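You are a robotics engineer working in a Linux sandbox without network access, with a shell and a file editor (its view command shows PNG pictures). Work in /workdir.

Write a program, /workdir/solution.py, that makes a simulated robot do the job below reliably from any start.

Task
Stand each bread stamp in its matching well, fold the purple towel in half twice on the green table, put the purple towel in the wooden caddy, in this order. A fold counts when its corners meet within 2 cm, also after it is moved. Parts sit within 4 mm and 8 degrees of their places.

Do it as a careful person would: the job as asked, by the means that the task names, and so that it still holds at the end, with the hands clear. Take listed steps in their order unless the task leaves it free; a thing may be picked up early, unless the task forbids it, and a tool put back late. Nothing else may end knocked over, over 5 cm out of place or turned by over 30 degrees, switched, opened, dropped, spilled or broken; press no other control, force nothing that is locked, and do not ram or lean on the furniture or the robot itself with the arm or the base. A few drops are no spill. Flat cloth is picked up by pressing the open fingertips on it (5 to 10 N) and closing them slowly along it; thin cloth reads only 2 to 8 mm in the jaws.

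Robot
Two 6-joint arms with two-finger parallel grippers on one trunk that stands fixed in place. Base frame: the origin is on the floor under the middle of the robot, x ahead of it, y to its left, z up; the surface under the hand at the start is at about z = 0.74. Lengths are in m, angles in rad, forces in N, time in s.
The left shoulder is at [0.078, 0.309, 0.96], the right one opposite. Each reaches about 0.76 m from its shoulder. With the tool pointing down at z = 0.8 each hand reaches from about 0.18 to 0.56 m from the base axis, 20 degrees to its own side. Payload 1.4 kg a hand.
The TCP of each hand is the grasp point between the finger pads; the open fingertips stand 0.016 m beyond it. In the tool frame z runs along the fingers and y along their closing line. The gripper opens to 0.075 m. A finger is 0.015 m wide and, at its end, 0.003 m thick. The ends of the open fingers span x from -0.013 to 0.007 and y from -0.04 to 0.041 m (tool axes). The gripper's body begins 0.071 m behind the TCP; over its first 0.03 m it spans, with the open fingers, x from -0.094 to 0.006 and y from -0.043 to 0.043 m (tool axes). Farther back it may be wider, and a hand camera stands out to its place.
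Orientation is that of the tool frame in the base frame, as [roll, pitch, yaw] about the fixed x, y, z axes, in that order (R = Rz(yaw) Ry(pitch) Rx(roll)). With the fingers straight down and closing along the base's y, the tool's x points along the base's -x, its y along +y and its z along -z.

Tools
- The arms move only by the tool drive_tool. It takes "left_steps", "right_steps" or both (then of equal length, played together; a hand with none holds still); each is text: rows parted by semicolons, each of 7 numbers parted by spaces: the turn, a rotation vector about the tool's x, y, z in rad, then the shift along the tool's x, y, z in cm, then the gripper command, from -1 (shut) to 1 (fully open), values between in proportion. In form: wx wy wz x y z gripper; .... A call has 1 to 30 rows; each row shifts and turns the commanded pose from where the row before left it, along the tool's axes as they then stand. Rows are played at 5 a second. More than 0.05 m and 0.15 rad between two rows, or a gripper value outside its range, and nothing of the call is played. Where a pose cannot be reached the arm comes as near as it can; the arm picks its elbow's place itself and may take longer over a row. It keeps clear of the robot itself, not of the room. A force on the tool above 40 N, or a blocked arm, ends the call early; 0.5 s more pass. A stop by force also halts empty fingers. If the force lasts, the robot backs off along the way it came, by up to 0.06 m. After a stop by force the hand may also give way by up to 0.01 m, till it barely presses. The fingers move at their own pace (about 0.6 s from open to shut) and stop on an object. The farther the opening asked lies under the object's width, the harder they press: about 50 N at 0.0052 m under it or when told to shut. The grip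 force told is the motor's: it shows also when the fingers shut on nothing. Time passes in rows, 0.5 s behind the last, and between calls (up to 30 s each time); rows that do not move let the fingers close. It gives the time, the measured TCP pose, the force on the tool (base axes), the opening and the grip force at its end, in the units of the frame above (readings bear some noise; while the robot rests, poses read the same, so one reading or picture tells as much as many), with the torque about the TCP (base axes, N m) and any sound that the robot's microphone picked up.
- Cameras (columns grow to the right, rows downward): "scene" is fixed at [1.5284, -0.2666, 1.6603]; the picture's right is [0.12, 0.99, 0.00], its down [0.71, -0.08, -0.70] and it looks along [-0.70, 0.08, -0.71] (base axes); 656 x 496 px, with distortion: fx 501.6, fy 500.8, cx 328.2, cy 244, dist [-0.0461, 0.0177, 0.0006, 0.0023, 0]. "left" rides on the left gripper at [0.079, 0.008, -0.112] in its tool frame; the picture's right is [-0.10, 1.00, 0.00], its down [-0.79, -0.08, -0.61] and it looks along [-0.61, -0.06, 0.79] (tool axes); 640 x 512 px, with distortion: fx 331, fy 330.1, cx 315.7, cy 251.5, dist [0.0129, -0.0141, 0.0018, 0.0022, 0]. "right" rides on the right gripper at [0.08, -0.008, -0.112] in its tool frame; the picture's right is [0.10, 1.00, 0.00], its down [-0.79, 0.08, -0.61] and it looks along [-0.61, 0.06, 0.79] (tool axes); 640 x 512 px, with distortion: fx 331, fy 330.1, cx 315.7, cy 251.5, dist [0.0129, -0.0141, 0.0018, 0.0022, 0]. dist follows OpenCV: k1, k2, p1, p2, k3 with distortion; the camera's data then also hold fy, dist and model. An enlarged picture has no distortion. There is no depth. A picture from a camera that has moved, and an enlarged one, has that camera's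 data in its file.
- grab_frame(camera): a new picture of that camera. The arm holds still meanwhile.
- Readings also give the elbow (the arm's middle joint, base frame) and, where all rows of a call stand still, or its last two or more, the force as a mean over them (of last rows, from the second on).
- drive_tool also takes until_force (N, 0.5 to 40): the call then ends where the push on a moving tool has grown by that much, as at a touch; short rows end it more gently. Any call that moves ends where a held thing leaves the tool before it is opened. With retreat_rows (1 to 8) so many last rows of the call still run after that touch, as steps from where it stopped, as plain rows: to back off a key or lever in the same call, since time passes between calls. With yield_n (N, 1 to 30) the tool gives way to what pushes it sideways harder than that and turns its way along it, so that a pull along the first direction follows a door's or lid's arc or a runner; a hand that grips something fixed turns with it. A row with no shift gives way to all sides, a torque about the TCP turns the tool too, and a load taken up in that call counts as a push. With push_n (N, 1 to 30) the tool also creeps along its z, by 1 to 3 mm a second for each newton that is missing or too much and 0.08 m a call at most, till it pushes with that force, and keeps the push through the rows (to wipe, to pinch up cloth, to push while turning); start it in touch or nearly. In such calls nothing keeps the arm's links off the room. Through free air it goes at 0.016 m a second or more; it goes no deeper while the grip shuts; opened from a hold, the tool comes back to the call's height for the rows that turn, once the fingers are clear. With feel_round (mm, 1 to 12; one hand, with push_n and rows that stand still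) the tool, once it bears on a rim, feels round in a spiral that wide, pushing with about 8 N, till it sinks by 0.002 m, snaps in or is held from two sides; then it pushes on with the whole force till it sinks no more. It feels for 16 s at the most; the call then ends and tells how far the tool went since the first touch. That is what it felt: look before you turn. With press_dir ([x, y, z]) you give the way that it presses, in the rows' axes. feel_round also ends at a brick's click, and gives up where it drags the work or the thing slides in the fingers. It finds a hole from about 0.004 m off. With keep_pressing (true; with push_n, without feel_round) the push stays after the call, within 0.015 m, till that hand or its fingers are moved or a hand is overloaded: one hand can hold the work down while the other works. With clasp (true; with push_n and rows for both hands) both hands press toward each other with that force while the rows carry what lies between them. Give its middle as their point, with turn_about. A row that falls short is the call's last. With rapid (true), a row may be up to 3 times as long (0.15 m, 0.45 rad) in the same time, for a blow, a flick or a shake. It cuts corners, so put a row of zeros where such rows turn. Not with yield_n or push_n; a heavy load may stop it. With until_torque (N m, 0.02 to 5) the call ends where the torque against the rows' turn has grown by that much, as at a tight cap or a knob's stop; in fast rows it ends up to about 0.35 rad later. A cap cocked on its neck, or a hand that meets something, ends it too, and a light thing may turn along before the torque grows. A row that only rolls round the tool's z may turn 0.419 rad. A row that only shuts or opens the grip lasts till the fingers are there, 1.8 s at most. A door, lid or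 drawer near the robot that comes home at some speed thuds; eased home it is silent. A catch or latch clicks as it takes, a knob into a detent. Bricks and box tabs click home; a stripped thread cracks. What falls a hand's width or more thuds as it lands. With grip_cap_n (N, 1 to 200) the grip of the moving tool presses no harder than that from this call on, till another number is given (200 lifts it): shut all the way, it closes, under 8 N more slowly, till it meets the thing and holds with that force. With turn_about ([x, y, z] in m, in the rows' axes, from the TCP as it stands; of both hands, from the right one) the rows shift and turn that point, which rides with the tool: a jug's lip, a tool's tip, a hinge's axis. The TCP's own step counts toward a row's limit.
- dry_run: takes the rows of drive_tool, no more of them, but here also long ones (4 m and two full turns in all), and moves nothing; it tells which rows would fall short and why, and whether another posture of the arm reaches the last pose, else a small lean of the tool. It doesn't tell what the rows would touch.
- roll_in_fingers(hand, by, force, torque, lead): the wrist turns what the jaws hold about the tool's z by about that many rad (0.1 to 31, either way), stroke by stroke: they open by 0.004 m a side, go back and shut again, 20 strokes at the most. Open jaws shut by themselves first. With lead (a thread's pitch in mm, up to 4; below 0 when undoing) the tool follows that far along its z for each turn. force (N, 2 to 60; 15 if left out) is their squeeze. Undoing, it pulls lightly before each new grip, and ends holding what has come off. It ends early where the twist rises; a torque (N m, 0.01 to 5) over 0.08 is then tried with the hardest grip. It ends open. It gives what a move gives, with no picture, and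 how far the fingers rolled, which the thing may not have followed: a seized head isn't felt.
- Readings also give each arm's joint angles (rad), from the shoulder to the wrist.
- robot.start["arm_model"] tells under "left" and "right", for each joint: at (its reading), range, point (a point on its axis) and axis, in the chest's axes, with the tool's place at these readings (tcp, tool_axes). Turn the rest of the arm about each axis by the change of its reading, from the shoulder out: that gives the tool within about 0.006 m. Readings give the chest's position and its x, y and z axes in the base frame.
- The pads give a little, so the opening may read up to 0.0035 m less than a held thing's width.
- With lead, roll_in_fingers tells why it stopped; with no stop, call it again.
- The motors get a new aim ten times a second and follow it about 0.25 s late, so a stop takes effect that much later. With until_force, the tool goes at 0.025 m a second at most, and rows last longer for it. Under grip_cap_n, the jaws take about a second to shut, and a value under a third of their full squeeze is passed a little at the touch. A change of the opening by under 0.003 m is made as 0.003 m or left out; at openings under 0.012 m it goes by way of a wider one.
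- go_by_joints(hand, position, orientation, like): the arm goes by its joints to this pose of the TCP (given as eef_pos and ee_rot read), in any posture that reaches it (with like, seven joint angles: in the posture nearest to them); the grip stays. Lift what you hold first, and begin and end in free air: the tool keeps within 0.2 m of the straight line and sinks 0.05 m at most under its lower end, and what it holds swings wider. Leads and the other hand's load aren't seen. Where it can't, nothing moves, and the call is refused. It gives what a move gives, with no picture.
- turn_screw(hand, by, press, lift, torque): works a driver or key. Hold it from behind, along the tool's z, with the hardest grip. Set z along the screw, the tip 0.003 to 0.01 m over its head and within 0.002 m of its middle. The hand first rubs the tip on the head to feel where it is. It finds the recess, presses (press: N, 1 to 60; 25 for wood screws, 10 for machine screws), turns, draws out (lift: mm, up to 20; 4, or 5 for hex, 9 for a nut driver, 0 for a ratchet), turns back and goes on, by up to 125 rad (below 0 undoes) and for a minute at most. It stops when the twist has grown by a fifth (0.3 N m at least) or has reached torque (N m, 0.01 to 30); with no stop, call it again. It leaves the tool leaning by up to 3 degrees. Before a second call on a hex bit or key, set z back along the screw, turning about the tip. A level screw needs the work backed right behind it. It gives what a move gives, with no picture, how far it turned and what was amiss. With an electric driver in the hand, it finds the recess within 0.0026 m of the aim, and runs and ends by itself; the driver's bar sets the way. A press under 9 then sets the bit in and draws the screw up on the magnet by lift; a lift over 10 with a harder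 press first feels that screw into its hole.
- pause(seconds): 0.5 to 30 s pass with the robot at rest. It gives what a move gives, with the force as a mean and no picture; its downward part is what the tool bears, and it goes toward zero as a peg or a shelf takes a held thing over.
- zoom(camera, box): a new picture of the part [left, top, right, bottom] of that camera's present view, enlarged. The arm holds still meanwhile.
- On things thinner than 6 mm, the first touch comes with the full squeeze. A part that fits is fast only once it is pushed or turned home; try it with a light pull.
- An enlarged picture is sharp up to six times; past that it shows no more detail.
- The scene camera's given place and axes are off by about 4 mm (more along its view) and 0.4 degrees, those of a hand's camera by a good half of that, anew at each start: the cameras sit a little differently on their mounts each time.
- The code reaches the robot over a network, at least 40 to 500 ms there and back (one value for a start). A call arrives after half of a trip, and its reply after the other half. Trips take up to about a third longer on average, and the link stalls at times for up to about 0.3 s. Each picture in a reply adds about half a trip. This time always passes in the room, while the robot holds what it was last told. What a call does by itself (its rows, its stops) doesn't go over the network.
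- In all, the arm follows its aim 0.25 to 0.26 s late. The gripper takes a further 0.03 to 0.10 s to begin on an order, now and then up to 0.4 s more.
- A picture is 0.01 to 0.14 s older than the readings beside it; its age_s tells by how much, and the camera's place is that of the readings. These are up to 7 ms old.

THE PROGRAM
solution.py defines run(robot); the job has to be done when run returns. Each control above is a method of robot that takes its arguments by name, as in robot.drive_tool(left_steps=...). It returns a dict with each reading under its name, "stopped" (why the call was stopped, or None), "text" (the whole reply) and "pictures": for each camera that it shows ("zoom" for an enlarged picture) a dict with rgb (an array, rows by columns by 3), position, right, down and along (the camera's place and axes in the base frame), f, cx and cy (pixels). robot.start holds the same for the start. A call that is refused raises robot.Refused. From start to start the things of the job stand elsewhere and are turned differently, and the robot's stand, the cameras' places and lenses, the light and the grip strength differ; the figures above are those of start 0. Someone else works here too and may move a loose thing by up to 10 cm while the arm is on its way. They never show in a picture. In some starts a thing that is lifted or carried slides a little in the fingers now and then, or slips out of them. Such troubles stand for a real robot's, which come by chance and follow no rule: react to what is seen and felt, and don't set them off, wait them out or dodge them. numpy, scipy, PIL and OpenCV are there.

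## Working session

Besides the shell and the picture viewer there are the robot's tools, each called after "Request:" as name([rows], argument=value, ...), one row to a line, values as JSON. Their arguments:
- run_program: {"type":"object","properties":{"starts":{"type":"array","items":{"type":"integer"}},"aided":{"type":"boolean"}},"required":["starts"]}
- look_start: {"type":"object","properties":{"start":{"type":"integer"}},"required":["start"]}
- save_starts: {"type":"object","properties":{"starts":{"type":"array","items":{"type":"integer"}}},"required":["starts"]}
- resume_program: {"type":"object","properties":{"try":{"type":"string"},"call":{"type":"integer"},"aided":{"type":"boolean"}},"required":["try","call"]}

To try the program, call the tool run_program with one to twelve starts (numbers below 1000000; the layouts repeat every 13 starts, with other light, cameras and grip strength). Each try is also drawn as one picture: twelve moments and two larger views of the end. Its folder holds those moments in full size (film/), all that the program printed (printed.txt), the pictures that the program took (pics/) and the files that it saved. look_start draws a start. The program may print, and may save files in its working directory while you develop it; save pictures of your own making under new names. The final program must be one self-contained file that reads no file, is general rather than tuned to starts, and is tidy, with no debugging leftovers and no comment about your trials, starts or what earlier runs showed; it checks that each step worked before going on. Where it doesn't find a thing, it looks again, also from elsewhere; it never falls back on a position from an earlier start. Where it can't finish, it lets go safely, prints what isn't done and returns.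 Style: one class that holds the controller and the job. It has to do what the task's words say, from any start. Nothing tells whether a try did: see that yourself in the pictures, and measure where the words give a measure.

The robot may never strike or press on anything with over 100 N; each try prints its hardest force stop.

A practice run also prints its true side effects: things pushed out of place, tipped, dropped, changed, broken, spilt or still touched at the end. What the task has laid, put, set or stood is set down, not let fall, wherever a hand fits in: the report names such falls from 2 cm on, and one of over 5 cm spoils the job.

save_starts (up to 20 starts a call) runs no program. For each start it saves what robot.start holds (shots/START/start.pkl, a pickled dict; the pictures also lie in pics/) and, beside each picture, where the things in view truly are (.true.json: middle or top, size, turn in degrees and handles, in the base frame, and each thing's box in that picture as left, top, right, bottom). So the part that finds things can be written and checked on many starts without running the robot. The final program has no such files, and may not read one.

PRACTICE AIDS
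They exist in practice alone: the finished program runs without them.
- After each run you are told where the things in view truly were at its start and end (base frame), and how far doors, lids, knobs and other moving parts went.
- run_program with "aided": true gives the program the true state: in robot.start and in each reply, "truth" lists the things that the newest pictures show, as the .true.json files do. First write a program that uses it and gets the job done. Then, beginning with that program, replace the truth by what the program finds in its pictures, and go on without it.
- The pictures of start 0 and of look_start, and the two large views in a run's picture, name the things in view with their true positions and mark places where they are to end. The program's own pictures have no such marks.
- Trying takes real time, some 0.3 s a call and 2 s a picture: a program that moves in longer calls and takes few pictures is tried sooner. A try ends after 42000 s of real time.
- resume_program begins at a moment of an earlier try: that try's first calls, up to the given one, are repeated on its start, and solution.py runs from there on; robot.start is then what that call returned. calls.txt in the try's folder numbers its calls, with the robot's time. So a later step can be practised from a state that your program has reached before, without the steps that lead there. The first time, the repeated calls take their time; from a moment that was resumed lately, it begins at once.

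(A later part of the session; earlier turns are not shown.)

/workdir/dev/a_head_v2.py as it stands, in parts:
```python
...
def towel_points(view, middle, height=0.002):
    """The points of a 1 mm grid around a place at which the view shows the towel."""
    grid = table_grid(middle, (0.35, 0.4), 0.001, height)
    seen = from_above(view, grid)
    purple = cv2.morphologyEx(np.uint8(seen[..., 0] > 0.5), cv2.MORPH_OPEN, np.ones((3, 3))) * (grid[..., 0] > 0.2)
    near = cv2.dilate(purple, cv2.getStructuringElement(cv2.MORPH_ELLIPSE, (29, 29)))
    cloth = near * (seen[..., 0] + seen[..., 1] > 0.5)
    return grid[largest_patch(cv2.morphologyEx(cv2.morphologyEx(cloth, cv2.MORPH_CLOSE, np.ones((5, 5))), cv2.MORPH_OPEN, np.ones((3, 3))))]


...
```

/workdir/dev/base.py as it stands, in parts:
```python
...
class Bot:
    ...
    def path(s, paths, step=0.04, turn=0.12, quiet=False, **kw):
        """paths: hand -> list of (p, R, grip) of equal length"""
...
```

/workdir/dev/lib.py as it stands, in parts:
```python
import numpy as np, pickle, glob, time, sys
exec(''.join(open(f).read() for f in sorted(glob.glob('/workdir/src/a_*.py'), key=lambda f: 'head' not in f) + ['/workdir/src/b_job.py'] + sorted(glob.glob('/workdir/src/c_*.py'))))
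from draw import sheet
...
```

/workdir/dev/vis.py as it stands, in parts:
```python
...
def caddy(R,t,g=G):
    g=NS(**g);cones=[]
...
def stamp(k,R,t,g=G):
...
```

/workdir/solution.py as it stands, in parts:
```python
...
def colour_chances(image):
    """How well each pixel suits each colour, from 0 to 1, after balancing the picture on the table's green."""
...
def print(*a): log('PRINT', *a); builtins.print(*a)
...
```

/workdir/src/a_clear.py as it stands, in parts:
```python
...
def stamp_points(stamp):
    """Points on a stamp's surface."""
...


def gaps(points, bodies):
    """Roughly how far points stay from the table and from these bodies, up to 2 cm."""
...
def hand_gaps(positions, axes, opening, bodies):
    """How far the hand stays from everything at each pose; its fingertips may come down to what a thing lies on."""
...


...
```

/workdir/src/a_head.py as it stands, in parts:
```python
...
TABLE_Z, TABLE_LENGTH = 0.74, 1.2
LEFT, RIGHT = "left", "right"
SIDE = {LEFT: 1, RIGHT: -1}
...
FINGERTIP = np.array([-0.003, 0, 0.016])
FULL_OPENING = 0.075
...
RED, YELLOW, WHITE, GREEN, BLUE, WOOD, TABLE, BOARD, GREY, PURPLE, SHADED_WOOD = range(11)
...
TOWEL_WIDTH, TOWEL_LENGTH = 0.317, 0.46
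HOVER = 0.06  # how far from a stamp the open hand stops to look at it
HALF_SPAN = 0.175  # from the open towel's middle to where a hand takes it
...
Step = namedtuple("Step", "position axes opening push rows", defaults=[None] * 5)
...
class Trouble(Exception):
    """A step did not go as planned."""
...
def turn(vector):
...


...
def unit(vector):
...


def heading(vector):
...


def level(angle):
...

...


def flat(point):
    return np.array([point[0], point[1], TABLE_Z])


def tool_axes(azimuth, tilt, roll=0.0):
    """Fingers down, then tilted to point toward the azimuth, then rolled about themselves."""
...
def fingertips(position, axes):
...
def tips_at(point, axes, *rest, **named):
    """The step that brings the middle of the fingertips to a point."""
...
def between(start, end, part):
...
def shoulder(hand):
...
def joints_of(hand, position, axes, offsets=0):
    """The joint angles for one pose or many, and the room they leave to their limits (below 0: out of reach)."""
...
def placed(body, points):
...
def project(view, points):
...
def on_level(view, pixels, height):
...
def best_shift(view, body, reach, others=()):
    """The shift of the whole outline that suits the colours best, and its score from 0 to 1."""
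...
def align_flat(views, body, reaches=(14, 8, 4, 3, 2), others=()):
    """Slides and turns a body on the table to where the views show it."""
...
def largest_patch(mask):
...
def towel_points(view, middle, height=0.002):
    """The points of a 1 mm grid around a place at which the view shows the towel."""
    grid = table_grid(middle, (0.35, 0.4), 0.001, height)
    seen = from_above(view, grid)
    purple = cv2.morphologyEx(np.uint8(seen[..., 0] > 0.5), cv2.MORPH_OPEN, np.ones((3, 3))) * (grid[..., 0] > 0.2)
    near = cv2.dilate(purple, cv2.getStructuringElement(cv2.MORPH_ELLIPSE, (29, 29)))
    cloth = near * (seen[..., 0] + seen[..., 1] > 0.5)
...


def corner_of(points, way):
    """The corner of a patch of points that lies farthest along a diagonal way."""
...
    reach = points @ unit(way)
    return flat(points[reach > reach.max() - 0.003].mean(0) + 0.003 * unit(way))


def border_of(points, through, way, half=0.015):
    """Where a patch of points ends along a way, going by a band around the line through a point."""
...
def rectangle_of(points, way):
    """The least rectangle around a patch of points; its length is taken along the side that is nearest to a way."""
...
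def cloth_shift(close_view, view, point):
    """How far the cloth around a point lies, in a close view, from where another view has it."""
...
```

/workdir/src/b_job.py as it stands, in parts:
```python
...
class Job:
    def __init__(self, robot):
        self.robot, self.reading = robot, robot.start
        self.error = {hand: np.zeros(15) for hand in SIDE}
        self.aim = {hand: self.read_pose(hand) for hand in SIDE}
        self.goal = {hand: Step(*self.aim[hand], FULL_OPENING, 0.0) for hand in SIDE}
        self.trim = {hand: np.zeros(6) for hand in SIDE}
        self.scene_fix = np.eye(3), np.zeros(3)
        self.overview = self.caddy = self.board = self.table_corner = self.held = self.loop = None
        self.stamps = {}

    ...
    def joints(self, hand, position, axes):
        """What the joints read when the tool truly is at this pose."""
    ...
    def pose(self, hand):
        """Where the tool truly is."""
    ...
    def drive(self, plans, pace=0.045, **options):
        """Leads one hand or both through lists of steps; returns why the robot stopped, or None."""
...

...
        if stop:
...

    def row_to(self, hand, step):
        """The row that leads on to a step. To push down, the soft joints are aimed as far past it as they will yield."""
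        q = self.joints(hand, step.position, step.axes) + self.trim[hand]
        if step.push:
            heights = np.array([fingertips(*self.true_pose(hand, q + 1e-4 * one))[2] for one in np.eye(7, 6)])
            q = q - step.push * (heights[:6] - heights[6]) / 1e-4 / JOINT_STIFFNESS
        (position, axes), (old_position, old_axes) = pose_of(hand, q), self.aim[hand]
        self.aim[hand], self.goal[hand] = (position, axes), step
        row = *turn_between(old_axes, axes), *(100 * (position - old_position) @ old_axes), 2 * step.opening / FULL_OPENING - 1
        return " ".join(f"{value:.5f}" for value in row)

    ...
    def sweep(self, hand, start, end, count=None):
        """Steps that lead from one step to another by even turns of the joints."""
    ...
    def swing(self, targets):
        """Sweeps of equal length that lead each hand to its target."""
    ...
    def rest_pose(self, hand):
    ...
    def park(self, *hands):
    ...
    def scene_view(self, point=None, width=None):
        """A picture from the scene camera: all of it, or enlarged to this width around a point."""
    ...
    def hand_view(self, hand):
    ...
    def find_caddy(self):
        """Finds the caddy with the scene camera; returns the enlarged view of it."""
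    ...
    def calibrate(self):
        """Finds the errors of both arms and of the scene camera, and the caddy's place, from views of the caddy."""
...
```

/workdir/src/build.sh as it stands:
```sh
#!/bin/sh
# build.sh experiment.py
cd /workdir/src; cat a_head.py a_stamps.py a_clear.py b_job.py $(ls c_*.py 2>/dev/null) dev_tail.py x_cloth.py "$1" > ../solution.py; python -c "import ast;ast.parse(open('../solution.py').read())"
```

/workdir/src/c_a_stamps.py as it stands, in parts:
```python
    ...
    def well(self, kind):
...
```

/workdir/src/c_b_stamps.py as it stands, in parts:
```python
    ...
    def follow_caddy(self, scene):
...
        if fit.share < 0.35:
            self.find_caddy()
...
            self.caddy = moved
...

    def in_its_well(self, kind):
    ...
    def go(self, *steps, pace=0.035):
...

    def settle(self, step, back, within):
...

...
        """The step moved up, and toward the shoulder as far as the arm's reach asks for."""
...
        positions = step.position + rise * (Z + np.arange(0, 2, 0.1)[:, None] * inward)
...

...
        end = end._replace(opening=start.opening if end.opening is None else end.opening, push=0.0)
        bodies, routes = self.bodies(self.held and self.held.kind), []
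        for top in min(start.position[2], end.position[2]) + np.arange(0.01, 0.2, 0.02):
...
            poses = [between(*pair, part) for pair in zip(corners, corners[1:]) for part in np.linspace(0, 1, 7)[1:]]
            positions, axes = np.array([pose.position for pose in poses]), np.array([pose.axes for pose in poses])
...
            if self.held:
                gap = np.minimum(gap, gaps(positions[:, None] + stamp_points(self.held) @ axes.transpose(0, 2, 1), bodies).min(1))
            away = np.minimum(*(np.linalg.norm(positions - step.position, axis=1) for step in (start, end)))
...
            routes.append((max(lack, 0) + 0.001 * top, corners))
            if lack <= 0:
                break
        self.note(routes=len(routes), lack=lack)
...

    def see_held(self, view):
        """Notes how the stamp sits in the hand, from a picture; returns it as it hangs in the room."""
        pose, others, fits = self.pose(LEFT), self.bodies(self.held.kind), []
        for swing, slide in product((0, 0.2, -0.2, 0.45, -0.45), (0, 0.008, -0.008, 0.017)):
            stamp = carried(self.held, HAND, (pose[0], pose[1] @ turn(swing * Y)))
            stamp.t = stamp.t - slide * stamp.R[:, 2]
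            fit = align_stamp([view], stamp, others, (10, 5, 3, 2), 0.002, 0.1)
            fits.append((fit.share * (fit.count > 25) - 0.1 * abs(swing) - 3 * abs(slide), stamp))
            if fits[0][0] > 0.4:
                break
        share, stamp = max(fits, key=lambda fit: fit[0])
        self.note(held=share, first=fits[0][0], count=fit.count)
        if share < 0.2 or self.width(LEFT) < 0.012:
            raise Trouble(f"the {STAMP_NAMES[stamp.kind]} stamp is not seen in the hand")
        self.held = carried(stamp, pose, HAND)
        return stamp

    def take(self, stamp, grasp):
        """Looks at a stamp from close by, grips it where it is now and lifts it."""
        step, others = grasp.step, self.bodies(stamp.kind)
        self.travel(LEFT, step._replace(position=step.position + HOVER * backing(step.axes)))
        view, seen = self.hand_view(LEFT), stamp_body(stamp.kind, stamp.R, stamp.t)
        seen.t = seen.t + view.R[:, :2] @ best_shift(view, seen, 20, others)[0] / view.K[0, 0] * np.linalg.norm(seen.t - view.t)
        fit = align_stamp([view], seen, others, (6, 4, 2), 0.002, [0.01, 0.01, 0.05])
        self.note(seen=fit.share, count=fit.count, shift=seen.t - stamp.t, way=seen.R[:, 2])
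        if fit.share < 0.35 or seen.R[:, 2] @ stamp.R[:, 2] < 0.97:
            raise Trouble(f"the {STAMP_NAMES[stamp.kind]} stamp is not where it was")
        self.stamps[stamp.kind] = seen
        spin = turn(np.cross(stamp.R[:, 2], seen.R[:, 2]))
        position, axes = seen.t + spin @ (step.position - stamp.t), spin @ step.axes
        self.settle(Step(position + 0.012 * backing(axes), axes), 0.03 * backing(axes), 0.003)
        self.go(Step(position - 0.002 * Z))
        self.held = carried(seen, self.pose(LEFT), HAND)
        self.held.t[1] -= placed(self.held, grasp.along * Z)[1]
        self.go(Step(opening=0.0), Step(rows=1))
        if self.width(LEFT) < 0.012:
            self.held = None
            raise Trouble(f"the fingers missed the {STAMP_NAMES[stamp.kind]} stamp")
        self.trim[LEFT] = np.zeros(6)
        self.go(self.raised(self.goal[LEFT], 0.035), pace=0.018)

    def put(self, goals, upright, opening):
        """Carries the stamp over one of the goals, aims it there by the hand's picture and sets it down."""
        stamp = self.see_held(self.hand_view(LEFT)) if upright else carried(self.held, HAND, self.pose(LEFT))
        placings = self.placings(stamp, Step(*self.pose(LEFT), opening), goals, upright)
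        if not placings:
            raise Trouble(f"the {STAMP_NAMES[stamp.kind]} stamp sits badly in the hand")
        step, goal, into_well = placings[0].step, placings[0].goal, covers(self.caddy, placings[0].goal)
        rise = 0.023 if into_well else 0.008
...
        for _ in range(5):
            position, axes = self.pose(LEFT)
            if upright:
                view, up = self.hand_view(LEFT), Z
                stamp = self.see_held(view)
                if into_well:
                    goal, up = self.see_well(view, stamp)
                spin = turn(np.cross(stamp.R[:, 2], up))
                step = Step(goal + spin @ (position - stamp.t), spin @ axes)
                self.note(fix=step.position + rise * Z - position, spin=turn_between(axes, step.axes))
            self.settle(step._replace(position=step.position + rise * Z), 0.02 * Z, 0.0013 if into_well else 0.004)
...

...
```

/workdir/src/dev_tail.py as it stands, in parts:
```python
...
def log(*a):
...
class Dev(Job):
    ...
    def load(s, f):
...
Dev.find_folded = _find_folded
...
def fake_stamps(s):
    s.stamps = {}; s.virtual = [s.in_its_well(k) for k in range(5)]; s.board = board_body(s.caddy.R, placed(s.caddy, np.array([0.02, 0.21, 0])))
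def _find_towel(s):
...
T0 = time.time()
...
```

```bash
cd /workdir; python - <<'E'
s=open('src/a_head.py').read()
s=s.replace('''    return grid[largest_patch(cv2.morphologyEx(cv2.morphologyEx(cloth, cv2.MORPH_CLOSE, np.ones((5, 5))), cv2.MORPH_OPEN, np.ones((3, 3))))]
''','''    cloth = cv2.morphologyEx(cv2.morphologyEx(cloth, cv2.MORPH_CLOSE, np.ones((5, 5))), cv2.MORPH_OPEN, np.ones((3, 3)))
    return grid[largest_patch(cloth > 0)]
''')
s=s.replace('''    reach = points @ unit(way)
    return flat(''','''    if not len(points):
        raise Trouble("a corner is not seen where it should be")
    reach = points @ unit(way)
    return flat(''')
s=s.replace('''def flat(point):''','''def angle_between(start, end):
    """The turn about z that leads from one direction to another."""
    return heading(turn(-heading(start) * Z) @ end)


def flat(point):''')
open('src/a_head.py','w').write(s)

s=open('src/b_job.py').read()
s=s.replace('''    def row_to(self, hand, step):''','''    def lead(self, plans, pace=0.045):
        """Drives through steps that nothing should stop."""
        stop = self.drive(plans, pace)
        if stop:
            raise Trouble(f"a hand was stopped: {stop}")

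    def row_to(self, hand, step):''')
s=s.replace("self.table_corner = self.held = None","self.table_corner = self.held = self.loop = None")
open('src/b_job.py','w').write(s)
s=open('src/c_b_stamps.py').read()
s=s.replace('''        """Leads the left hand through steps that nothing should stop."""
        stop = self.drive({LEFT: steps}, pace)
        if stop:
            raise Trouble(f"the left hand was stopped: {stop}")
''','''        self.lead({LEFT: steps}, pace)
''')
open('src/c_b_stamps.py','w').write(s)
E
cat > src/c_towel.py <<'E'

    # ---- handling cloth

    def tip(self, hand):
        return fingertips(*self.pose(hand))

    def cloth_axes(self, hand, points, across):
        """The most upright tool whose jaws close level along a direction and that reaches all the points, or None."""
        choices = []
        for sign, tilt in product((1, -1), np.arange(-0.6, 0.81, 0.05)):
            axes = tool_axes(heading(sign * across) - np.pi / 2, tilt)
            room = min(self.room(hand, *tips_at(point, axes)[:2]) for point in points)
            choices.append((abs(tilt) + 20 * max(0, 0.08 - room) + 0.05 * abs(joints_of(hand, points[0], axes)[0][5]), room, axes))
        _, room, axes = min(choices, key=lambda choice: choice[0])
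        return axes if room > 0.02 else None

    def leaning(self, hand, point, axes, way, *rest, **named):
        """The step to a point with the fingers leaned toward a way as little as the arm's reach allows."""
        for lean in np.arange(0, 1.2, 0.02):
            step = tips_at(point, turn(lean * np.cross(way, Z)) @ axes, *rest, **named)
            if self.room(hand, *step[:2]) > 0.06:
                return step
        raise Trouble(f"the {hand} hand can't reach {point.round(2)}")

    def reaching(self, hand, point, axes, *rest, **named):
        return self.leaning(hand, point, axes, unit(flat(point) - flat(shoulder(hand))), *rest, **named)

    def check_hold(self, *hands):
        if min(self.width(hand) for hand in hands) < 0.0012:
            raise Trouble("the towel is not in the fingers")

    def pinch(self, spots, axes, gap, inward=np.zeros(3), rise=0.0):
        """Presses the open fingertips on the cloth and closes them along it; returns where they hold it.

        At an edge, the outer finger slides on the table to catch every layer, while the one that lies
        inward, higher by rise, stays still so that the layers don't slide on each other.
        """
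        ways = {hand: level(heading(axes[hand][:, 1])) * np.sign(axes[hand][:, 1] @ inward) for hand in spots}
        aims, misses, push = dict(spots), dict.fromkeys(spots, 0), 4 if rise else 7

        def at(hand, height, opening, *rest):
            lean = turn(min(0.2, rise / max(opening, 0.02)) * np.cross(ways[hand], Z))
            return tips_at(aims[hand] + height * Z + ways[hand] * (gap - opening) / 2, lean @ axes[hand], opening, *rest)

        for _ in range(3):
            aims = {hand: aims[hand] - misses[hand] for hand in spots}
            self.lead({hand: [at(hand, 0.015 + 2 * rise, gap, 0), at(hand, 0.006, gap), at(hand, -0.001, gap, 4, 2)] for hand in spots})
            misses = {hand: flat(self.tip(hand)) - spots[hand] for hand in spots}
            self.note(misses=list(misses.values()))
            if max(abs(misses[hand] @ axes[hand][:, 1]) for hand in spots) < (0.004 if rise else 0.0025):
                break
        aims = {hand: aims[hand] + 0.008 * ways[hand] for hand in spots}
        for opening in np.linspace(gap, 0.017, 4 if rise else 2)[1:]:
            if self.drive({hand: [Step(push=push), at(hand, -0.001, opening, push, 3 if rise else 6)] for hand in spots}):
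                continue
            for hand in spots:
                lag = (gap - self.width(hand)) / 2 - (self.tip(hand) - spots[hand] - misses[hand]) @ ways[hand]
                aims[hand] = aims[hand] + np.clip(lag, -0.008, 0.008) * ways[hand]
                self.note(lag=lag, z=self.tip(hand)[2])
        self.drive({hand: [at(hand, -0.001, 0.0, push), Step(rows=3)] for hand in spots}, grip_cap_n=40)
        bites = {hand: flat(self.tip(hand)) for hand in spots}
        self.note(off=[bites[hand] - (spots[hand] + misses[hand] + ways[hand] * gap / 2) for hand in spots], w=[self.width(hand) for hand in spots], grip=[self.reading[hand + '_grip_force'] for hand in spots])
        for _ in range(3):
            weak = [hand for hand in spots if self.reading[hand + "_grip_force"] < 10]
            if weak:
                self.drive({hand: [tips_at(bites[hand], self.goal[hand].axes, push=0)] for hand in spots})
                self.drive({hand: [Step(opening=self.width(hand) + 0.004), Step(opening=0.0), Step(rows=2)] for hand in weak})
                self.note(w=[self.width(hand) for hand in spots], grip=[self.reading[hand + '_grip_force'] for hand in spots])
        self.check_hold(*spots)
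        return bites

    def slide(self, hand, points, angles, push, jaws=None, opening=FULL_OPENING):
        """Presses the open fingertips on cloth and leads it through these points, turned by these angles."""
        azimuths = np.arange(0, 2 * np.pi, 0.1) if jaws is None else heading(jaws) + np.array([-1, 1]) * np.pi / 2
        spins, choices = np.array([turn(angle * Z) for angle in angles]), []
        for azimuth, tilt in product(azimuths, np.arange(-0.6, 0.81, 0.1)):
            axes = spins @ tool_axes(azimuth, tilt)
            positions = points - axes @ FINGERTIP
            room, rolls = self.room(hand, positions + 0.03 * Z, axes).min(), self.joints(hand, positions, axes)[:, 5]
            if room > 0.02 and abs(np.diff(rolls)).max() < 2:
                choices.append((abs(tilt) + 20 * max(0, 0.15 - room) + 0.05 * abs(rolls).max(), positions, axes))
        for _, positions, axes in sorted(choices, key=lambda choice: choice[0]):
            if hand_gaps(positions + 0.005 * Z, axes, opening, self.bodies()).min() > 0.006:
                break
        else:
            raise Trouble(f"the {hand} hand can't slide the towel there")
        leg = points[-1] - points[-2]
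        positions[-1] += leg * min(0.3, 0.009 / (np.linalg.norm(leg) + 1e-9))  # as far as the soft joints trail
        steps = [Step(*pose) for pose in zip(positions, axes)]
        self.note(slide=axes[0][:, 2], jaws=axes[0][:, 1], shift=points[-1] - points[0], angle=angles[-1])
        self.travel(hand, Step(positions[0] + 0.035 * Z, axes[0], opening))
        self.lead({hand: [Step(positions[0] + 0.012 * Z), steps[0]._replace(push=push, rows=3), *steps[1:], Step(rows=1), Step(push=0),
                          Step(positions[-1] + 0.04 * Z)]}, 0.03)
        self.travel(hand, Step(*self.rest_pose(hand), FULL_OPENING))

    # ---- finding the towel

    def find_towel(self):
        """The open towel's middle and the directions of its sides, from its far edge."""
        for width in (0.75, 1.0):
            middle = self.table_corner + [0.2, 0.28, 0]
            view = self.scene_view(middle, width)
            points = towel_points(view, middle)
            if len(points) > 0.55 * TOWEL_WIDTH * TOWEL_LENGTH * 1e6:
                far_left, far_right = corner_of(points, X + Y), corner_of(points, X - Y)
                along = unit(far_left - far_right)
                across = np.cross(along, Z)
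                whole = np.linalg.norm(far_left - far_right) > TOWEL_LENGTH - 0.015
                far = (far_left + far_right) / 2 if whole else far_left - TOWEL_LENGTH / 2 * along
                return Record(view=view, middle=far - TOWEL_WIDTH / 2 * across, across=across, along=along, whole=whole)
        raise Trouble("the towel is not seen lying open")

    def find_folded(self, middle, width, way, height=0.003):
        """The rectangle around the folded towel. It is looked for around a point, then all over its side of the table."""
        for middle, width in ((middle, width), (self.table_corner + [0.2, 0.39, 0], 1.0)):
            view = self.scene_view(middle, width)
            points = towel_points(view, middle, height)
            pixels = project(view, points)
            if len(points) > 0.12 * TOWEL_WIDTH * TOWEL_LENGTH * 1e6 and (pixels > 4).all() and (pixels < np.array(view.image.shape[1::-1]) - 5).all():
                return rectangle_of(points, way)
        raise Trouble("the towel is not seen")

    def find_strip(self):
        strip = self.find_folded(self.table_corner + [0.1, 0.29, 0], 0.7, Y)
        if strip.breadth > 0.2 or strip.length < 0.3:
            raise Trouble("the towel does not lie folded once")
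        return strip

    def find_packet(self, middle, height=0.003):
        """The twice folded towel, whose length points to its loop."""
        packet = self.find_folded(middle, 0.5, self.loop, height)
        if packet.breadth > 0.22 or packet.length > 0.3:
            raise Trouble("the towel does not lie folded twice")
        self.loop = packet.along
        return packet

    # ---- folding

    def drag_towel(self, towel, shift):
        """Slides the open towel by the side that leads."""
        spots = [towel.middle + (TOWEL_LENGTH / 2 - 0.05) * np.sign(shift @ towel.along) * towel.along + part * towel.across
                 for part in np.arange(-0.11, 0.111, 0.01)]
        for spot in sorted(spots, key=lambda spot: -unit(spot - towel.middle) @ shift):
            ends = np.array([spot, spot + shift])
            if ends[:, 0].min() > self.table_corner[0] + 0.035 and self.cloth_axes(RIGHT, ends + 0.04 * Z, towel.along) is not None:
                with suppress(Trouble):
                    return self.slide(RIGHT, ends - 0.002 * Z, [0, 0], 5, towel.along, 0.05)
        raise Trouble("the towel can't be slid within reach")

    def towel_within_reach(self):
        """Slides the towel till both hands reach its long middle line; returns it with their spots and axes."""
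        for _ in range(4):
            towel = self.find_towel()
            spots = {hand: towel.middle + SIDE[hand] * HALF_SPAN * towel.along for hand in SIDE}
            axes = {hand: self.cloth_axes(hand, [spots[hand] + 0.03 * Z], towel.across) for hand in SIDE}
            if towel.whole and all(one is not None and one[2, 2] < -0.86 for one in axes.values()):
                return towel, spots, axes
            goal = flat([self.table_corner[0] + 0.075 + HALF_SPAN * abs(towel.along[0]),
                         self.caddy.t[1] - 0.17 - TOWEL_LENGTH / 2 * towel.along[1] - TOWEL_WIDTH / 2 * abs(towel.across[1])])
            self.drag_towel(towel, np.maximum(goal - towel.middle, [-0.07, -1, 0]))
        raise Trouble("the towel does not come within reach")

    def fold_lengthwise(self):
        """Lifts the towel by its long middle line, so that the halves hang together, and draws it back onto the table."""
        towel, spots, axes = self.towel_within_reach()
        self.lead(self.swing({hand: tips_at(spots[hand] + 0.03 * Z, axes[hand], 0.04) for hand in SIDE}))
        for hand in SIDE:
            shift, score = cloth_shift(self.hand_view(hand), towel.view, spots[hand])
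            self.note(shift=shift, score=score)
            if score < 0.5 or abs(shift).max() > 0.015:
                raise Trouble("the towel is not where it was")
            spots[hand] = spots[hand] + shift
        self.pinch(spots, axes, 0.04)
        edge = flat([self.table_corner[0], self.caddy.t[1] - 0.41])

        def held(hand, ahead, height, *rest, **named):
            straight = turn(-heading(towel.across) * Z) @ axes[hand]
            return tips_at(edge + [ahead, SIDE[hand] * HALF_SPAN, height], straight, *rest, **named)

        self.lead({hand: [tips_at(spots[hand] + 0.02 * Z, axes[hand], push=0, rows=2), held(hand, towel.middle[0] - edge[0] - 0.06, 0.13),
                          held(hand, -0.03, 0.17), held(hand, -0.03, 0.05)] for hand in SIDE}, 0.03)
        self.note(w=[self.width(hand) for hand in SIDE], grip=[self.reading[hand + '_grip_force'] for hand in SIDE])
        self.lead({hand: [held(hand, 0.09, 0.035), held(hand, 0.16, 0.015), held(hand, 0.172, 0.012, 0.024, rows=2),
                          held(hand, 0.19, 0.012, rows=2), held(hand, 0.18, 0.065)] for hand in SIDE}, 0.02)
        self.park(*SIDE)
        self.find_strip()

    def strip_over_edge(self):
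        """Slides the strip till its right end hangs over the table's edge; returns its two near corners as if it lay flat."""
        tail = None
        for _ in range(4):
            strip = self.find_strip()
            corner = corner_of(strip.points, strip.along - strip.across)
            mark = border_of(strip.points, corner - min(0.35, strip.length - 0.03) * strip.along, -strip.across)
            frame = turn(heading(mark - corner) * Z)
            if tail is None:
                tail = (corner_of(strip.points, -strip.along - strip.across) - corner) @ frame if strip.length > 0.44 else TOWEL_LENGTH * X
            overhang = self.table_corner[1] - (corner + frame @ tail)[1]
            self.note(length=strip.length, breadth=strip.breadth, corner=corner, tail=tail, angle=heading(strip.along), overhang=overhang)
            if 0.052 < overhang < 0.085 and abs(strip.along[0]) < 0.12 and corner[0] > self.table_corner[0]:
                return corner, corner + frame @ tail
            start = strip.middle + (strip.length / 2 - (0.365 if overhang < 0.06 else 0.085)) * strip.along
            end = flat([self.table_corner[0] + 0.105, start[1] + overhang - 0.066])
            self.slide(RIGHT, np.array([start, end]), [0, angle_between(strip.along, Y)], 5, X, 0.06)
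        raise Trouble("the strip does not come to the table's edge")

    def fold_across(self):
        """Lays the strip's left end on the right one. Let go beyond the table's edge, the pinched hem falls open."""
        corner, tail = self.strip_over_edge()
        along = unit(corner - tail)
        across = np.cross(along, Z)
        axes = tool_axes(heading(across), 0)
        self.travel(RIGHT, tips_at(corner + 0.03 * across - 0.014 * along + 0.08 * Z, axes, 0.048))
        points = towel_points(self.hand_view(RIGHT), corner, 0.003)
        close = corner_of(points, along - across)
        if np.linalg.norm(close - corner) > 0.015:
            raise Trouble("the towel is not where it was")
        bite = self.pinch({RIGHT: border_of(points, close + 0.072 * across, along) - 0.014 * along}, {RIGHT: axes}, 0.048, -along, 0.004)[RIGHT]
        end = bite + tail - corner + (2 * (close - bite) @ along - 0.012) * along - 0.018 * across
        span = (bite - end) @ along
        self.note(corner=corner, close=close, bite=bite, tail=tail, end=end)

        def laid(back, height, lean, *rest, **named):
            return self.leaning(RIGHT, end + back * along + height * Z, turn(lean * across) @ tool_axes(heading(across), 0.1), X, *rest, **named)

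        self.lead({RIGHT: [tips_at(bite + 0.02 * Z, axes, push=0, rows=2), laid(span - 0.05, 0.08, 0), laid(span - 0.14, 0.14, 0.1),
                           laid(0.13, 0.125, 0.2), laid(0.06, 0.06, 0.2), laid(0.03, 0.033, 0.17, rows=2)]}, 0.025)
        self.check_hold(RIGHT)
        target = end
        end = end + (end + 0.03 * along - self.tip(RIGHT)) * [1, 1, 0]
        self.note(trail=end - target, z=self.tip(RIGHT)[2])
        self.lead({RIGHT: [laid(0, 0.008, 0.15, rows=3)]})
        self.note(miss=self.tip(RIGHT) - target, w=self.width(RIGHT))
        self.lead({RIGHT: [Step(opening=0.04, rows=2), Step(rows=2), laid(-0.01, 0.1, 0)]})
        self.park(RIGHT)
        self.loop = along
        self.find_packet(end + 0.1 * along)

    # ---- stowing

    def in_caddy(self, x, y, height=0.0):
        return placed(self.caddy, np.array([x, y, height]))

    def packet_to_caddy(self):
        """Slides the folded towel to the caddy's side and turns it so that its closed corner leads."""
        middle = self.table_corner + [0.1, 0.08, 0]
        for _ in range(5):
            packet = self.find_packet(middle)
            goal, way = self.in_caddy(-0.05, -0.305), turn(0.58 * Z) @ self.caddy.R[:, 1]
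            middle, angle = packet.middle + (packet.length - 0.25) / 2 * packet.along, angle_between(packet.along, way)
            self.note(length=packet.length, breadth=packet.breadth, miss=middle - goal, angle=angle)
            if np.linalg.norm(middle - goal) < 0.016 and -0.15 < angle < 0.08:
                return packet
            inside = flat([middle[0], max(middle[1], self.table_corner[1] + 0.17)])
            self.slide(RIGHT, np.array([middle, inside, (inside + goal) / 2, goal]) + 0.003 * Z, [0, 0, 0.55 * angle, 1.1 * angle], 6)
            middle, self.loop = goal, way
        raise Trouble("the folded towel does not come to the caddy")

    def draw_in(self):
        """Takes the folded towel by its loop, draws it over the caddy's wall and turns it into the compartment."""
        packet = self.packet_to_caddy()
        along, across = packet.along, packet.across
        side = border_of(packet.points, packet.middle + 0.06 * along, across)
        edge, axes = border_of(packet.points, side - 0.025 * across, along, 0.01), tool_axes(heading(-across), 0)
        self.travel(LEFT, self.reaching(LEFT, edge + 0.03 * (across - along) + 0.08 * Z, axes, 0.052))
        points = towel_points(self.hand_view(LEFT), edge, 0.01)
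        close = border_of(points, edge, along, 0.01)
        self.note(edge=edge, close=close, side=border_of(points, side, across, 0.01) - side)
        if np.linalg.norm(close - edge) > 0.025 or np.linalg.norm(border_of(points, side, across, 0.01) - side) > 0.02:
            raise Trouble("the towel is not where it was")
        bite = self.pinch({LEFT: close - 0.017 * along}, {LEFT: axes}, 0.052, -along, 0.006)[LEFT]
        axes, angle = self.goal[LEFT].axes, angle_between(along, -self.caddy.R[:, 0])

        def held(point, part=0, *rest, **named):
            return self.reaching(LEFT, point, turn(part * angle * Z) @ axes, *rest, **named)

        self.go(held(bite + 0.02 * Z, push=0, rows=2), held(bite + 0.06 * Z), pace=0.025)
        self.peek(bite, "up")
        height = 0.068
        for x, y in ((-0.025, -0.135), (-0.015, -0.1), (-0.008, -0.065)):
            self.go(held(self.in_caddy(x, y, height)), pace=0.02)
            self.check_hold(LEFT)
            if self.follow_caddy(self.scene_view(self.well(WHITE), 0.55)) > 0.005:  # a low layer pushes at the wall
                height += 0.03
                self.go(held(self.in_caddy(x, y - 0.03, height)), pace=0.02)
        self.go(held(self.in_caddy(0, -0.01, 0.04), 0.2), held(self.in_caddy(-0.028, 0.014, 0.03), 0.65),
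                held(self.in_caddy(-0.076, 0.014, 0.022), 1.1), pace=0.02)
        self.loop = -self.caddy.R[:, 0]
        self.peek(self.in_caddy(0, -0.05), "turned")
        self.go(Step(opening=0.03, rows=2), Step(rows=1), held(self.in_caddy(-0.076, 0, 0.15), 1.1))
        self.park(LEFT)

    def stow_towel(self):
        """Brings the folded towel into the caddy and slides it till it lies clear of the walls."""
        if self.loop @ self.caddy.R[:, 0] > -0.9:
            self.draw_in()
        for slides in range(4):
            goal = self.in_caddy(-0.002, -0.034)
            packet = self.find_packet(goal, 0.012)
            angle, miss = angle_between(packet.along, -self.caddy.R[:, 0]), np.linalg.norm(packet.middle - goal)
            self.note(length=packet.length, breadth=packet.breadth, miss=packet.middle - goal, angle=angle)
            if miss + 0.1 * abs(angle) < 0.012 + 0.004 * slides:
                return
            if slides < 3:
                self.slide(LEFT, np.array([packet.middle, goal]) + 0.011 * Z, [0, 1.1 * angle], 7)
        raise Trouble("the towel does not lie flat in the caddy")
E
python - <<'E'
s=open('/workdir/src/c_b_stamps.py').read()
a=s.index('    def raised'); b=s.index('    def see_held')
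s=s[:a]+'''    def raised(self, step, rise, hand=LEFT):
        """The step moved up, and toward the shoulder as far as the arm's reach asks for."""
        inward = unit(flat(shoulder(hand)) - flat(step.position))
        positions = step.position + rise * (Z + np.arange(0, 2, 0.1)[:, None] * inward)
        return step._replace(position=positions[(self.room(hand, positions, step.axes) > 0.02).argmax()])

    def travel(self, hand, end):
        """Leads a hand, with the stamp that it may hold, to a step by the lowest way that keeps clear."""
        self.trim[hand], start = np.zeros(6), self.goal[hand]
        end = end._replace(opening=start.opening if end.opening is None else end.opening, push=0.0)
        bodies, routes = self.bodies(self.held and self.held.kind), []
        for top in min(start.position[2], end.position[2]) + np.arange(0.01, 0.2, 0.02):
            up, down = (self.raised(step, max(0, top - step.position[2]), hand) for step in (start, end))
            corners = [start, up, *self.sweep(hand, up, down), end]
            poses = [between(*pair, part) for pair in zip(corners, corners[1:]) for part in np.linspace(0, 1, 7)[1:]]
            positions, axes = np.array([pose.position for pose in poses]), np.array([pose.axes for pose in poses])
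            gap = hand_gaps(positions, axes, end.opening if self.held is None else self.width(hand), bodies)
            if self.held:
                gap = np.minimum(gap, gaps(positions[:, None] + stamp_points(self.held) @ axes.transpose(0, 2, 1), bodies).min(1))
            away = np.minimum(*(np.linalg.norm(positions - step.position, axis=1) for step in (start, end)))
            lack = (np.minimum(0.014, 0.3 * away) - gap).max() + 10 * max(0, -self.room(hand, positions, axes).min())
            routes.append((max(lack, 0) + 0.001 * top, corners))
            if lack <= 0:
                break
        self.note(routes=len(routes), lack=lack)
        self.lead({hand: min(routes, key=lambda route: route[0])[1][1:]}, 0.028 if self.held else 0.04)

'''+s[b:]
s=s.replace("self.travel(step._replace(position=step.position + HOVER","self.travel(LEFT, step._replace(position=step.position + HOVER").replace("self.travel(self.raised(step, rise + 0.012))","self.travel(LEFT, self.raised(step, rise + 0.012))")
s=s.replace('''        """Finds the caddy anew if a view from the scene camera no longer shows it at its place."""
        moved = Record(**vars(self.caddy))
        fit = align_flat([scene], moved, others=self.seated())
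        self.note(caddy_share=fit.share, moved=moved.t - self.caddy.t)
        if fit.share < 0.45:
            self.find_caddy()
        elif np.linalg.norm(moved.t - self.caddy.t) > 0.002:
            self.caddy = moved
''','''        """Follows the caddy, and the stamps in it, to where a view from the scene camera shows it; returns how far that is."""
        old, moved, seated = self.caddy, Record(**vars(self.caddy)), self.seated()
        shift, score = best_shift(scene, moved, 60, seated)
        if score > 1.2 * best_shift(scene, moved, 2, seated)[1]:
            moved.t = on_level(scene, project(scene, moved.t) + shift, TABLE_Z)
        fit = align_flat([scene], moved, others=seated)
        self.note(caddy_share=fit.share, moved=moved.t - self.caddy.t, shift=shift, score=score)
        if fit.share < 0.35:
            self.find_caddy()
        elif np.linalg.norm(moved.t - old.t) > 0.002:
            self.caddy = moved
        self.stamps.update({stamp.kind: self.in_its_well(stamp.kind) for stamp in seated})
        return np.linalg.norm(self.caddy.t - old.t)
''')
open('/workdir/src/c_b_stamps.py','w').write(s)
s=open('/workdir/src/dev_tail.py').read()
s=s.replace("""def fake_stamps(s):""","""def _bodies(s, without=None): return Job.bodies(s, without) + getattr(s, 'virtual', [])
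Dev.bodies = _bodies
def fake_stamps(s):""").replace("s.stamps = {k: s.in_its_well(k) for k in range(5)}; s.board","s.stamps = {}; s.virtual = [s.in_its_well(k) for k in range(5)]; s.board")
open('/workdir/src/dev_tail.py','w').write(s)
E
cat > src/e66.py <<'E'
def run(robot):
    j = Dev(robot); j.calibrate(); fake_stamps(j)
    for step in (j.fold_lengthwise, j.fold_across, j.stow_towel):
        log('=====', step.__name__, j.robot.n, 'real', round(time.time() - T0)); step()
    log('real', time.time() - T0)
E
cat > src/e67.py <<'E'
def run(robot):
    j = Dev(robot); j.load('/workdir/runs/084_start0/026_state.pkl'); fake_stamps(j); j.find_caddy = lambda: 0
    j.packet_to_caddy = lambda: j.find_packet(j.in_caddy(-0.05,-0.3))
    j.stow_towel()
E
sh src/build.sh e67.py; timeout 300 python dev/mock.py runs/084_start0/026_state.pkl runs/084_start0/pics/083_zoom 2>&1 | tail -32 | cut -c1-200
```

```text
Traceback (most recent call last):
  File "/workdir/dev/mock.py", line 36, in <module>
    S.run(m); print('mock time', m.t)
    ~~~~~^^^
  File "/workdir/solution.py", line 1633, in run
    j.stow_towel()
    ~~~~~~~~~~~~^^
  File "/workdir/solution.py", line 1513, in stow_towel
    self.draw_in()
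    ~~~~~~~~~~~~^^
  File "/workdir/solution.py", line 1478, in draw_in
    packet = self.packet_to_caddy()
  File "/workdir/solution.py", line 1632, in <lambda>
    j.packet_to_caddy = lambda: j.find_packet(j.in_caddy(-0.05,-0.3))
                                ~~~~~~~~~~~~~^^^^^^^^^^^^^^^^^^^^^^^^
  File "/workdir/solution.py", line 1348, in find_packet
    packet = self.find_folded(middle, 0.5, self.loop, height)
  File "/workdir/solution.py", line 1578, in _find_folded
    P = Job.find_folded(s, *a, **k); s.towel('seen'); s.save(); return P
                                                      ~~~~~~^^
  File "/workdir/solution.py", line 1561, in save
    pickle.dump({k: v for k, v in s.__dict__.items() if k not in ('robot', 'reading', 'fit_log') and not k.startswith('overview')} | dict(goal={h: tuple(g) for h, g in s.goal.items()}, overview=Record
    ~~~~~~~~~~~^^^^^^^^^^^^^^^^^^^^^^^^^^^^^^^^^^^^^^^^^^^^^^^^^^^^^^^^^^^^^^^^^^^^^^^^^^^^^^^^^^^^^^^^^^^^^^^^^^^^^^^^^^^^^^^^^^^^^^^^^^^^^^^^^^^^^^^^^^^^^^^^^^^^^^^^^^^^^^^^^^^^^^^^^^^^^^^^^^^^^^^^^
AttributeError: Can't get local object 'run.<locals>.<lambda>'
```

```bash
cd /workdir; cat > src/e67.py <<'E'
Dev.find_caddy = lambda s: 0
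Dev.packet_to_caddy = lambda j: j.find_packet(j.in_caddy(-0.05,-0.3))
def run(robot):
    j = Dev(robot); j.load('/workdir/runs/084_start0/026_state.pkl'); fake_stamps(j)
    j.stow_towel()
E
sh src/build.sh e67.py; timeout 300 python dev/mock.py runs/084_start0/026_state.pkl runs/084_start0/pics/083_zoom 2>&1 | tail -32 | cut -c1-200;  cat > src/e67.py <<'E'
def run(robot):
    j = Dev(robot); j.load('/workdir/runs/085_start0/001_state.pkl'); fake_stamps(j)
    import time
    t=time.time(); j.find_packet(j.in_caddy(-0.05,-0.3)); log(time.time()-t); t=time.time()
    m = j.table_corner + [0.1, 0.06, 0]; goal = j.in_caddy(-0.05, -0.305); inside = m + 0.11 * Y
    j.slide(RIGHT, np.array([m, inside, (inside + goal) / 2, goal]) + 0.003 * Z, [0, 0, 0.3, 0.6], 6);  log(time.time()-t); t=time.time()
    j.slide(LEFT, np.array([j.in_caddy(0,-0.03), j.in_caddy(0,-0.034)]) + 0.011 * Z, [0, 0.2], 7);  log(time.time()-t); t=time.time()
    j.follow_caddy(j.scene_view(j.well(WHITE), 0.55));  log(time.time()-t); t=time.time()
E
sh src/build.sh e67.py; timeout 300 python dev/mock.py runs/084_start0/026_state.pkl runs/085_start0/pics/101_zoom 2>&1 | tail -32 | cut -c1-200
```

```text
  note #1 routes 1 lack -0.006
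  note #3 edge [ 0.4255 -0.085   0.74  ] close [ 0.4237 -0.082   0.74  ] side [0.0309 0.0189 0.    ]
Traceback (most recent call last):
  File "/workdir/dev/mock.py", line 36, in <module>
    S.run(m); print('mock time', m.t)
    ~~~~~^^^
  File "/workdir/solution.py", line 1634, in run
    j.stow_towel()
    ~~~~~~~~~~~~^^
  File "/workdir/solution.py", line 1513, in stow_towel
    self.draw_in()
    ~~~~~~~~~~~~^^
  File "/workdir/solution.py", line 1487, in draw_in
    raise Trouble("the towel is not where it was")
solution.Trouble: the towel is not where it was
0.1286911964416504
  note #1 slide [ 0.  0. -1.] jaws [0.5507 0.8347 0.    ] shift [ 0.0516  0.3638 -0.    ] angle 0.6
  note #1 routes 1 lack -0.006
  note #3 routes 1 lack -0.006
0.20913481712341309
  note #4 slide [ 0.  0. -1.] jaws [0.6313 0.7756 0.    ] shift [-0.0001 -0.004   0.    ] angle 0.2
  note #4 routes 1 lack -0.006
  note #6 routes 1 lack -0.006
0.19961810111999512
  note #8 caddy_share 0.671 moved [0.0002 0.0001 0.    ] shift [0 0] score 0.5666000247001648
0.28554701805114746
mock time 22.6
```

```bash
cd /workdir; cat > /tmp/t.py <<'E'
import sys; sys.path.insert(0,'/workdir')
from solution import *
import glob
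def lv(f):
    d=pickle.load(open(f,'rb')); v=d['view']; v.image=v.rgb.astype(np.float32); v.chance=colour_chances(v.image); return v,d
v,d=lv('runs/085_start0/001_scene.view'); p=rectangle_of(towel_points(v,flat([0.44,-0.2]),0.003),level(2.1))
side=border_of(p.points,p.middle+0.06*p.along,p.across); h,_=lv('runs/085_start0/003_left.view'); pts=towel_points(h,side,0.01)
print(side,border_of(pts,side,p.across,0.01)-side)
for r in sorted(glob.glob('runs/06[3-9]*')+glob.glob('runs/07[0-2]*')):
    fs=sorted(glob.glob(r+'/*.view'))
    for a,b,c in zip(fs,fs[1:],fs[2:]):
        if 'scene' in a and 'left' in b and 'right' in c:
            v,d=lv(a)
            if d['corner'] is None: continue
            middle=d['corner']+[0.2,0.28,0]; points=towel_points(v,middle)
            if len(points)<80000: continue
            fl,fr=corner_of(points,X+Y),corner_of(points,X-Y); al=unit(fl-fr); mid=(fl+fr)/2-0.1585*np.cross(al,Z)
            print(r,len(points),[cloth_shift(lv(f)[0],v,mid+s*0.175*al) for f,s in ((b,1),(c,-1))], 'moved', [cloth_shift(lv(f)[0],Record(**{**vars(v),'t':v.t+m}),mid+s*0.175*al)[1].round(2) for m in (0.05*X,0.05*Y,-0.05*Y) for f,s in ((b,1),(c,-1))])
E
python /tmp/t.py
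```

```text
[ 0.4801 -0.1231  0.74  ] [0.0007 0.0004 0.    ]
```

```bash
cd /workdir; sed -i "s/for r in sorted(glob.glob('runs\/06\[3-9\]\*')+glob.glob('runs\/07\[0-2\]\*')):/for r in sorted(glob.glob('runs\/*')):/" /tmp/t.py; python /tmp/t.py; ls runs/*/*.view | cut -d/ -f2 | uniq -c | tr '\n' ' '; sed -i 's/if score < 0.5 or abs(shift)/if score < 0.0 or abs(shift)/' src/c_towel.py; sh src/build.sh e66.py
```

```text
[ 0.4801 -0.1231  0.74  ] [0.0007 0.0004 0.    ]
     39 071_start0      12 072_start10      13 072_start5      33 073_start10      51 073_start5      12 074_start5      30 075_start5       6 076_start0       6 077_start0       3 078_start0       6 079_start0       7 080_start0       4 081_start0       9 082_start0      10 083_start0       7 084_start0       8 085_start0       2 086_start0 
```

Request:
run_program(starts=[3,1], aided=true)

```text
start 3: the program crashed; ended at 68 s after 32 calls; force stops 0; side effects: bc towel is still touched; picture: runs/087_start3/film.png
truly, at the start (base frame, m): wooden caddy middle [0.52, 0.24, 0.755], turned 90.0 degrees; smallest bread stamp middle [0.529, 0.481, 0.796], turned -83.0 degrees; small bread stamp middle [0.684, 0.419, 0.796], turned -176.0 degrees; medium bread stamp middle [0.406, 0.456, 0.796], turned 90.0 degrees; large bread stamp middle [0.476, 0.455, 0.796], turned 90.0 degrees; largest bread stamp middle [0.604, 0.455, 0.796], turned 90.0 degrees; purple towel middle [0.464, -0.297, 0.737], its own corners [[0.656, -0.088, 0.741], [0.342, -0.045, 0.742], [0.288, -0.501, 0.713], [0.589, -0.495, 0.679]], 95% lying open; green table top [0.72, 0.12, 0.74], turned 90.0 degrees; wooden caddy top [0.52, 0.204, 0.748], turned 90.0 degrees; stamp board middle [0.54,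 0.455, 0.745], turned 90.0 degrees
truly, at the end (base frame, m): wooden caddy middle [0.52, 0.24, 0.755], turned 90.0 degrees; smallest bread stamp middle [0.529, 0.481, 0.796], turned -83.0 degrees; small bread stamp middle [0.684, 0.419, 0.796], turned -176.0 degrees; medium bread stamp middle [0.406, 0.456, 0.796], turned 90.0 degrees; large bread stamp middle [0.476, 0.455, 0.796], turned 90.0 degrees; largest bread stamp middle [0.604, 0.455, 0.796], turned 90.0 degrees; purple towel middle [0.291, -0.175, 0.721], its own corners [[0.31, 0.06, 0.652], [0.299, 0.045, 0.643], [0.277, -0.397, 0.649], [0.289, -0.392, 0.644]], 10% lying open; green table top [0.72, 0.12, 0.74], turned 90.0 degrees; wooden caddy top [0.52, 0.204, 0.748], turned 90.0 degrees
Traceback (most recent call last):
  File "solution.py", line 1633, in run
    log('=====', step.__name__, j.robot.n, 'real', round(time.time() - T0)); step()
                                                                             ~~~~^^
  File "solution.py", line 1400, in fold_lengthwise
    self.lead({hand: [held(hand, 0.09, 0.035), held(hand, 0.16, 0.015), held(hand, 0.172, 0.012, 0.024, rows=2),
    ~~~~~~~~~^^^^^^^^^^^^^^^^^^^^^^^^^^^^^^^^^^^^^^^^^^^^^^^^^^^^^^^^^^^^^^^^^^^^^^^^^^^^^^^^^^^^^^^^^^^^^^^^^^^
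  File "solution.py", line 726, in lead
    stop = self.drive(plans, pace)
  File "solution.py", line 1545, in drive
    r = super().drive(*a, **k)
  File "solution.py", line 713, in drive
    raise Trouble(f"the {hand} hand can't reach that far")
<run_path>.Trouble: the left hand can't reach that far

start 1: the program crashed; ended at 162 s after 67 calls; force stops 0; side effects: bc towel is still touched; picture: runs/087_start1/film.png
truly, at the start (base frame, m): wooden caddy middle [0.47, 0.19, 0.755], turned 90.0 degrees; smallest bread stamp middle [0.485, 0.365, 0.796], turned 10.0 degrees; small bread stamp middle [0.645, 0.518, 0.755], turned 162.0 degrees; medium bread stamp middle [0.356, 0.4, 0.796], turned 90.0 degrees; large bread stamp middle [0.46, 0.422, 0.796], turned 12.0 degrees; largest bread stamp middle [0.56, 0.421, 0.796], turned -45.0 degrees; purple towel middle [0.446, -0.283, 0.741], its own corners [[0.595, -0.039, 0.741], [0.278, -0.057, 0.742], [0.301, -0.518, 0.741], [0.618, -0.5, 0.741]], 100% lying open; green table top [0.67, 0.07, 0.74], turned 90.0 degrees; wooden caddy top [0.47, 0.154, 0.748], turned 90.0 degrees; stamp board middle [0.49, 0.4, 0.745], turned 90.0 degrees
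truly, at the end (base frame, m): wooden caddy middle [0.47, 0.19, 0.755], turned 90.0 degrees; smallest bread stamp middle [0.485, 0.365, 0.796], turned 10.0 degrees; small bread stamp middle [0.645, 0.518, 0.755], turned 162.0 degrees; medium bread stamp middle [0.356, 0.4, 0.796], turned 90.0 degrees; large bread stamp middle [0.46, 0.422, 0.796], turned 12.0 degrees; largest bread stamp middle [0.56, 0.421, 0.796], turned -45.0 degrees; purple towel middle [0.441, 0.0, 0.761], its own corners [[0.393, -0.104, 0.745], [0.396, -0.117, 0.741], [0.418, -0.131, 0.743], [0.419, -0.129, 0.741]], 25% lying open; green table top [0.67, 0.07, 0.74], turned 90.0 degrees; wooden caddy top [0.47, 0.154, 0.748], turned 90.0 degrees; stamp board middle [0.49, 0.4, 0.745], turned 90.0 degrees
truly, parts that move: noodle machine crank turns from 0 (shut) to 360 (open) degrees: -0 at the start, -0 to -0 on the way, -0 at the end
Traceback (most recent call last):
  File "solution.py", line 1633, in run
    log('=====', step.__name__, j.robot.n, 'real', round(time.time() - T0)); step()
                                                                             ~~~~^^
  File "solution.py", line 1513, in stow_towel
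    self.draw_in()
    ~~~~~~~~~~~~^^
  File "solution.py", line 1498, in draw_in
    self.go(held(self.in_caddy(x, y, height)), pace=0.02)
            ~~~~^^^^^^^^^^^^^^^^^^^^^^^^^^^^^
  File "solution.py", line 1492, in held
    return self.reaching(LEFT, point, turn(part * angle * Z) @ axes, *rest, **named)
           ~~~~~~~~~~~~~^^^^^^^^^^^^^^^^^^^^^^^^^^^^^^^^^^^^^^^^^^^^^^^^^^^^^^^^^^^^
  File "solution.py", line 1243, in reaching
    return self.leaning(hand, point, axes, unit(flat(point) - flat(shoulder(hand))), *rest, **named)
           ~~~~~~~~~~~~^^^^^^^^^^^^^^^^^^^^^^^^^^^^^^^^^^^^^^^^^^^^^^^^^^^^^^^^^^^^^^^^^^^^^^^^^^^^^
  File "solution.py", line 1240, in leaning
    raise Trouble(f"the {hand} hand can't reach {point.round(2)}")
<run_path>.Trouble: the left hand can't reach [0.46 0.13 0.81]
```

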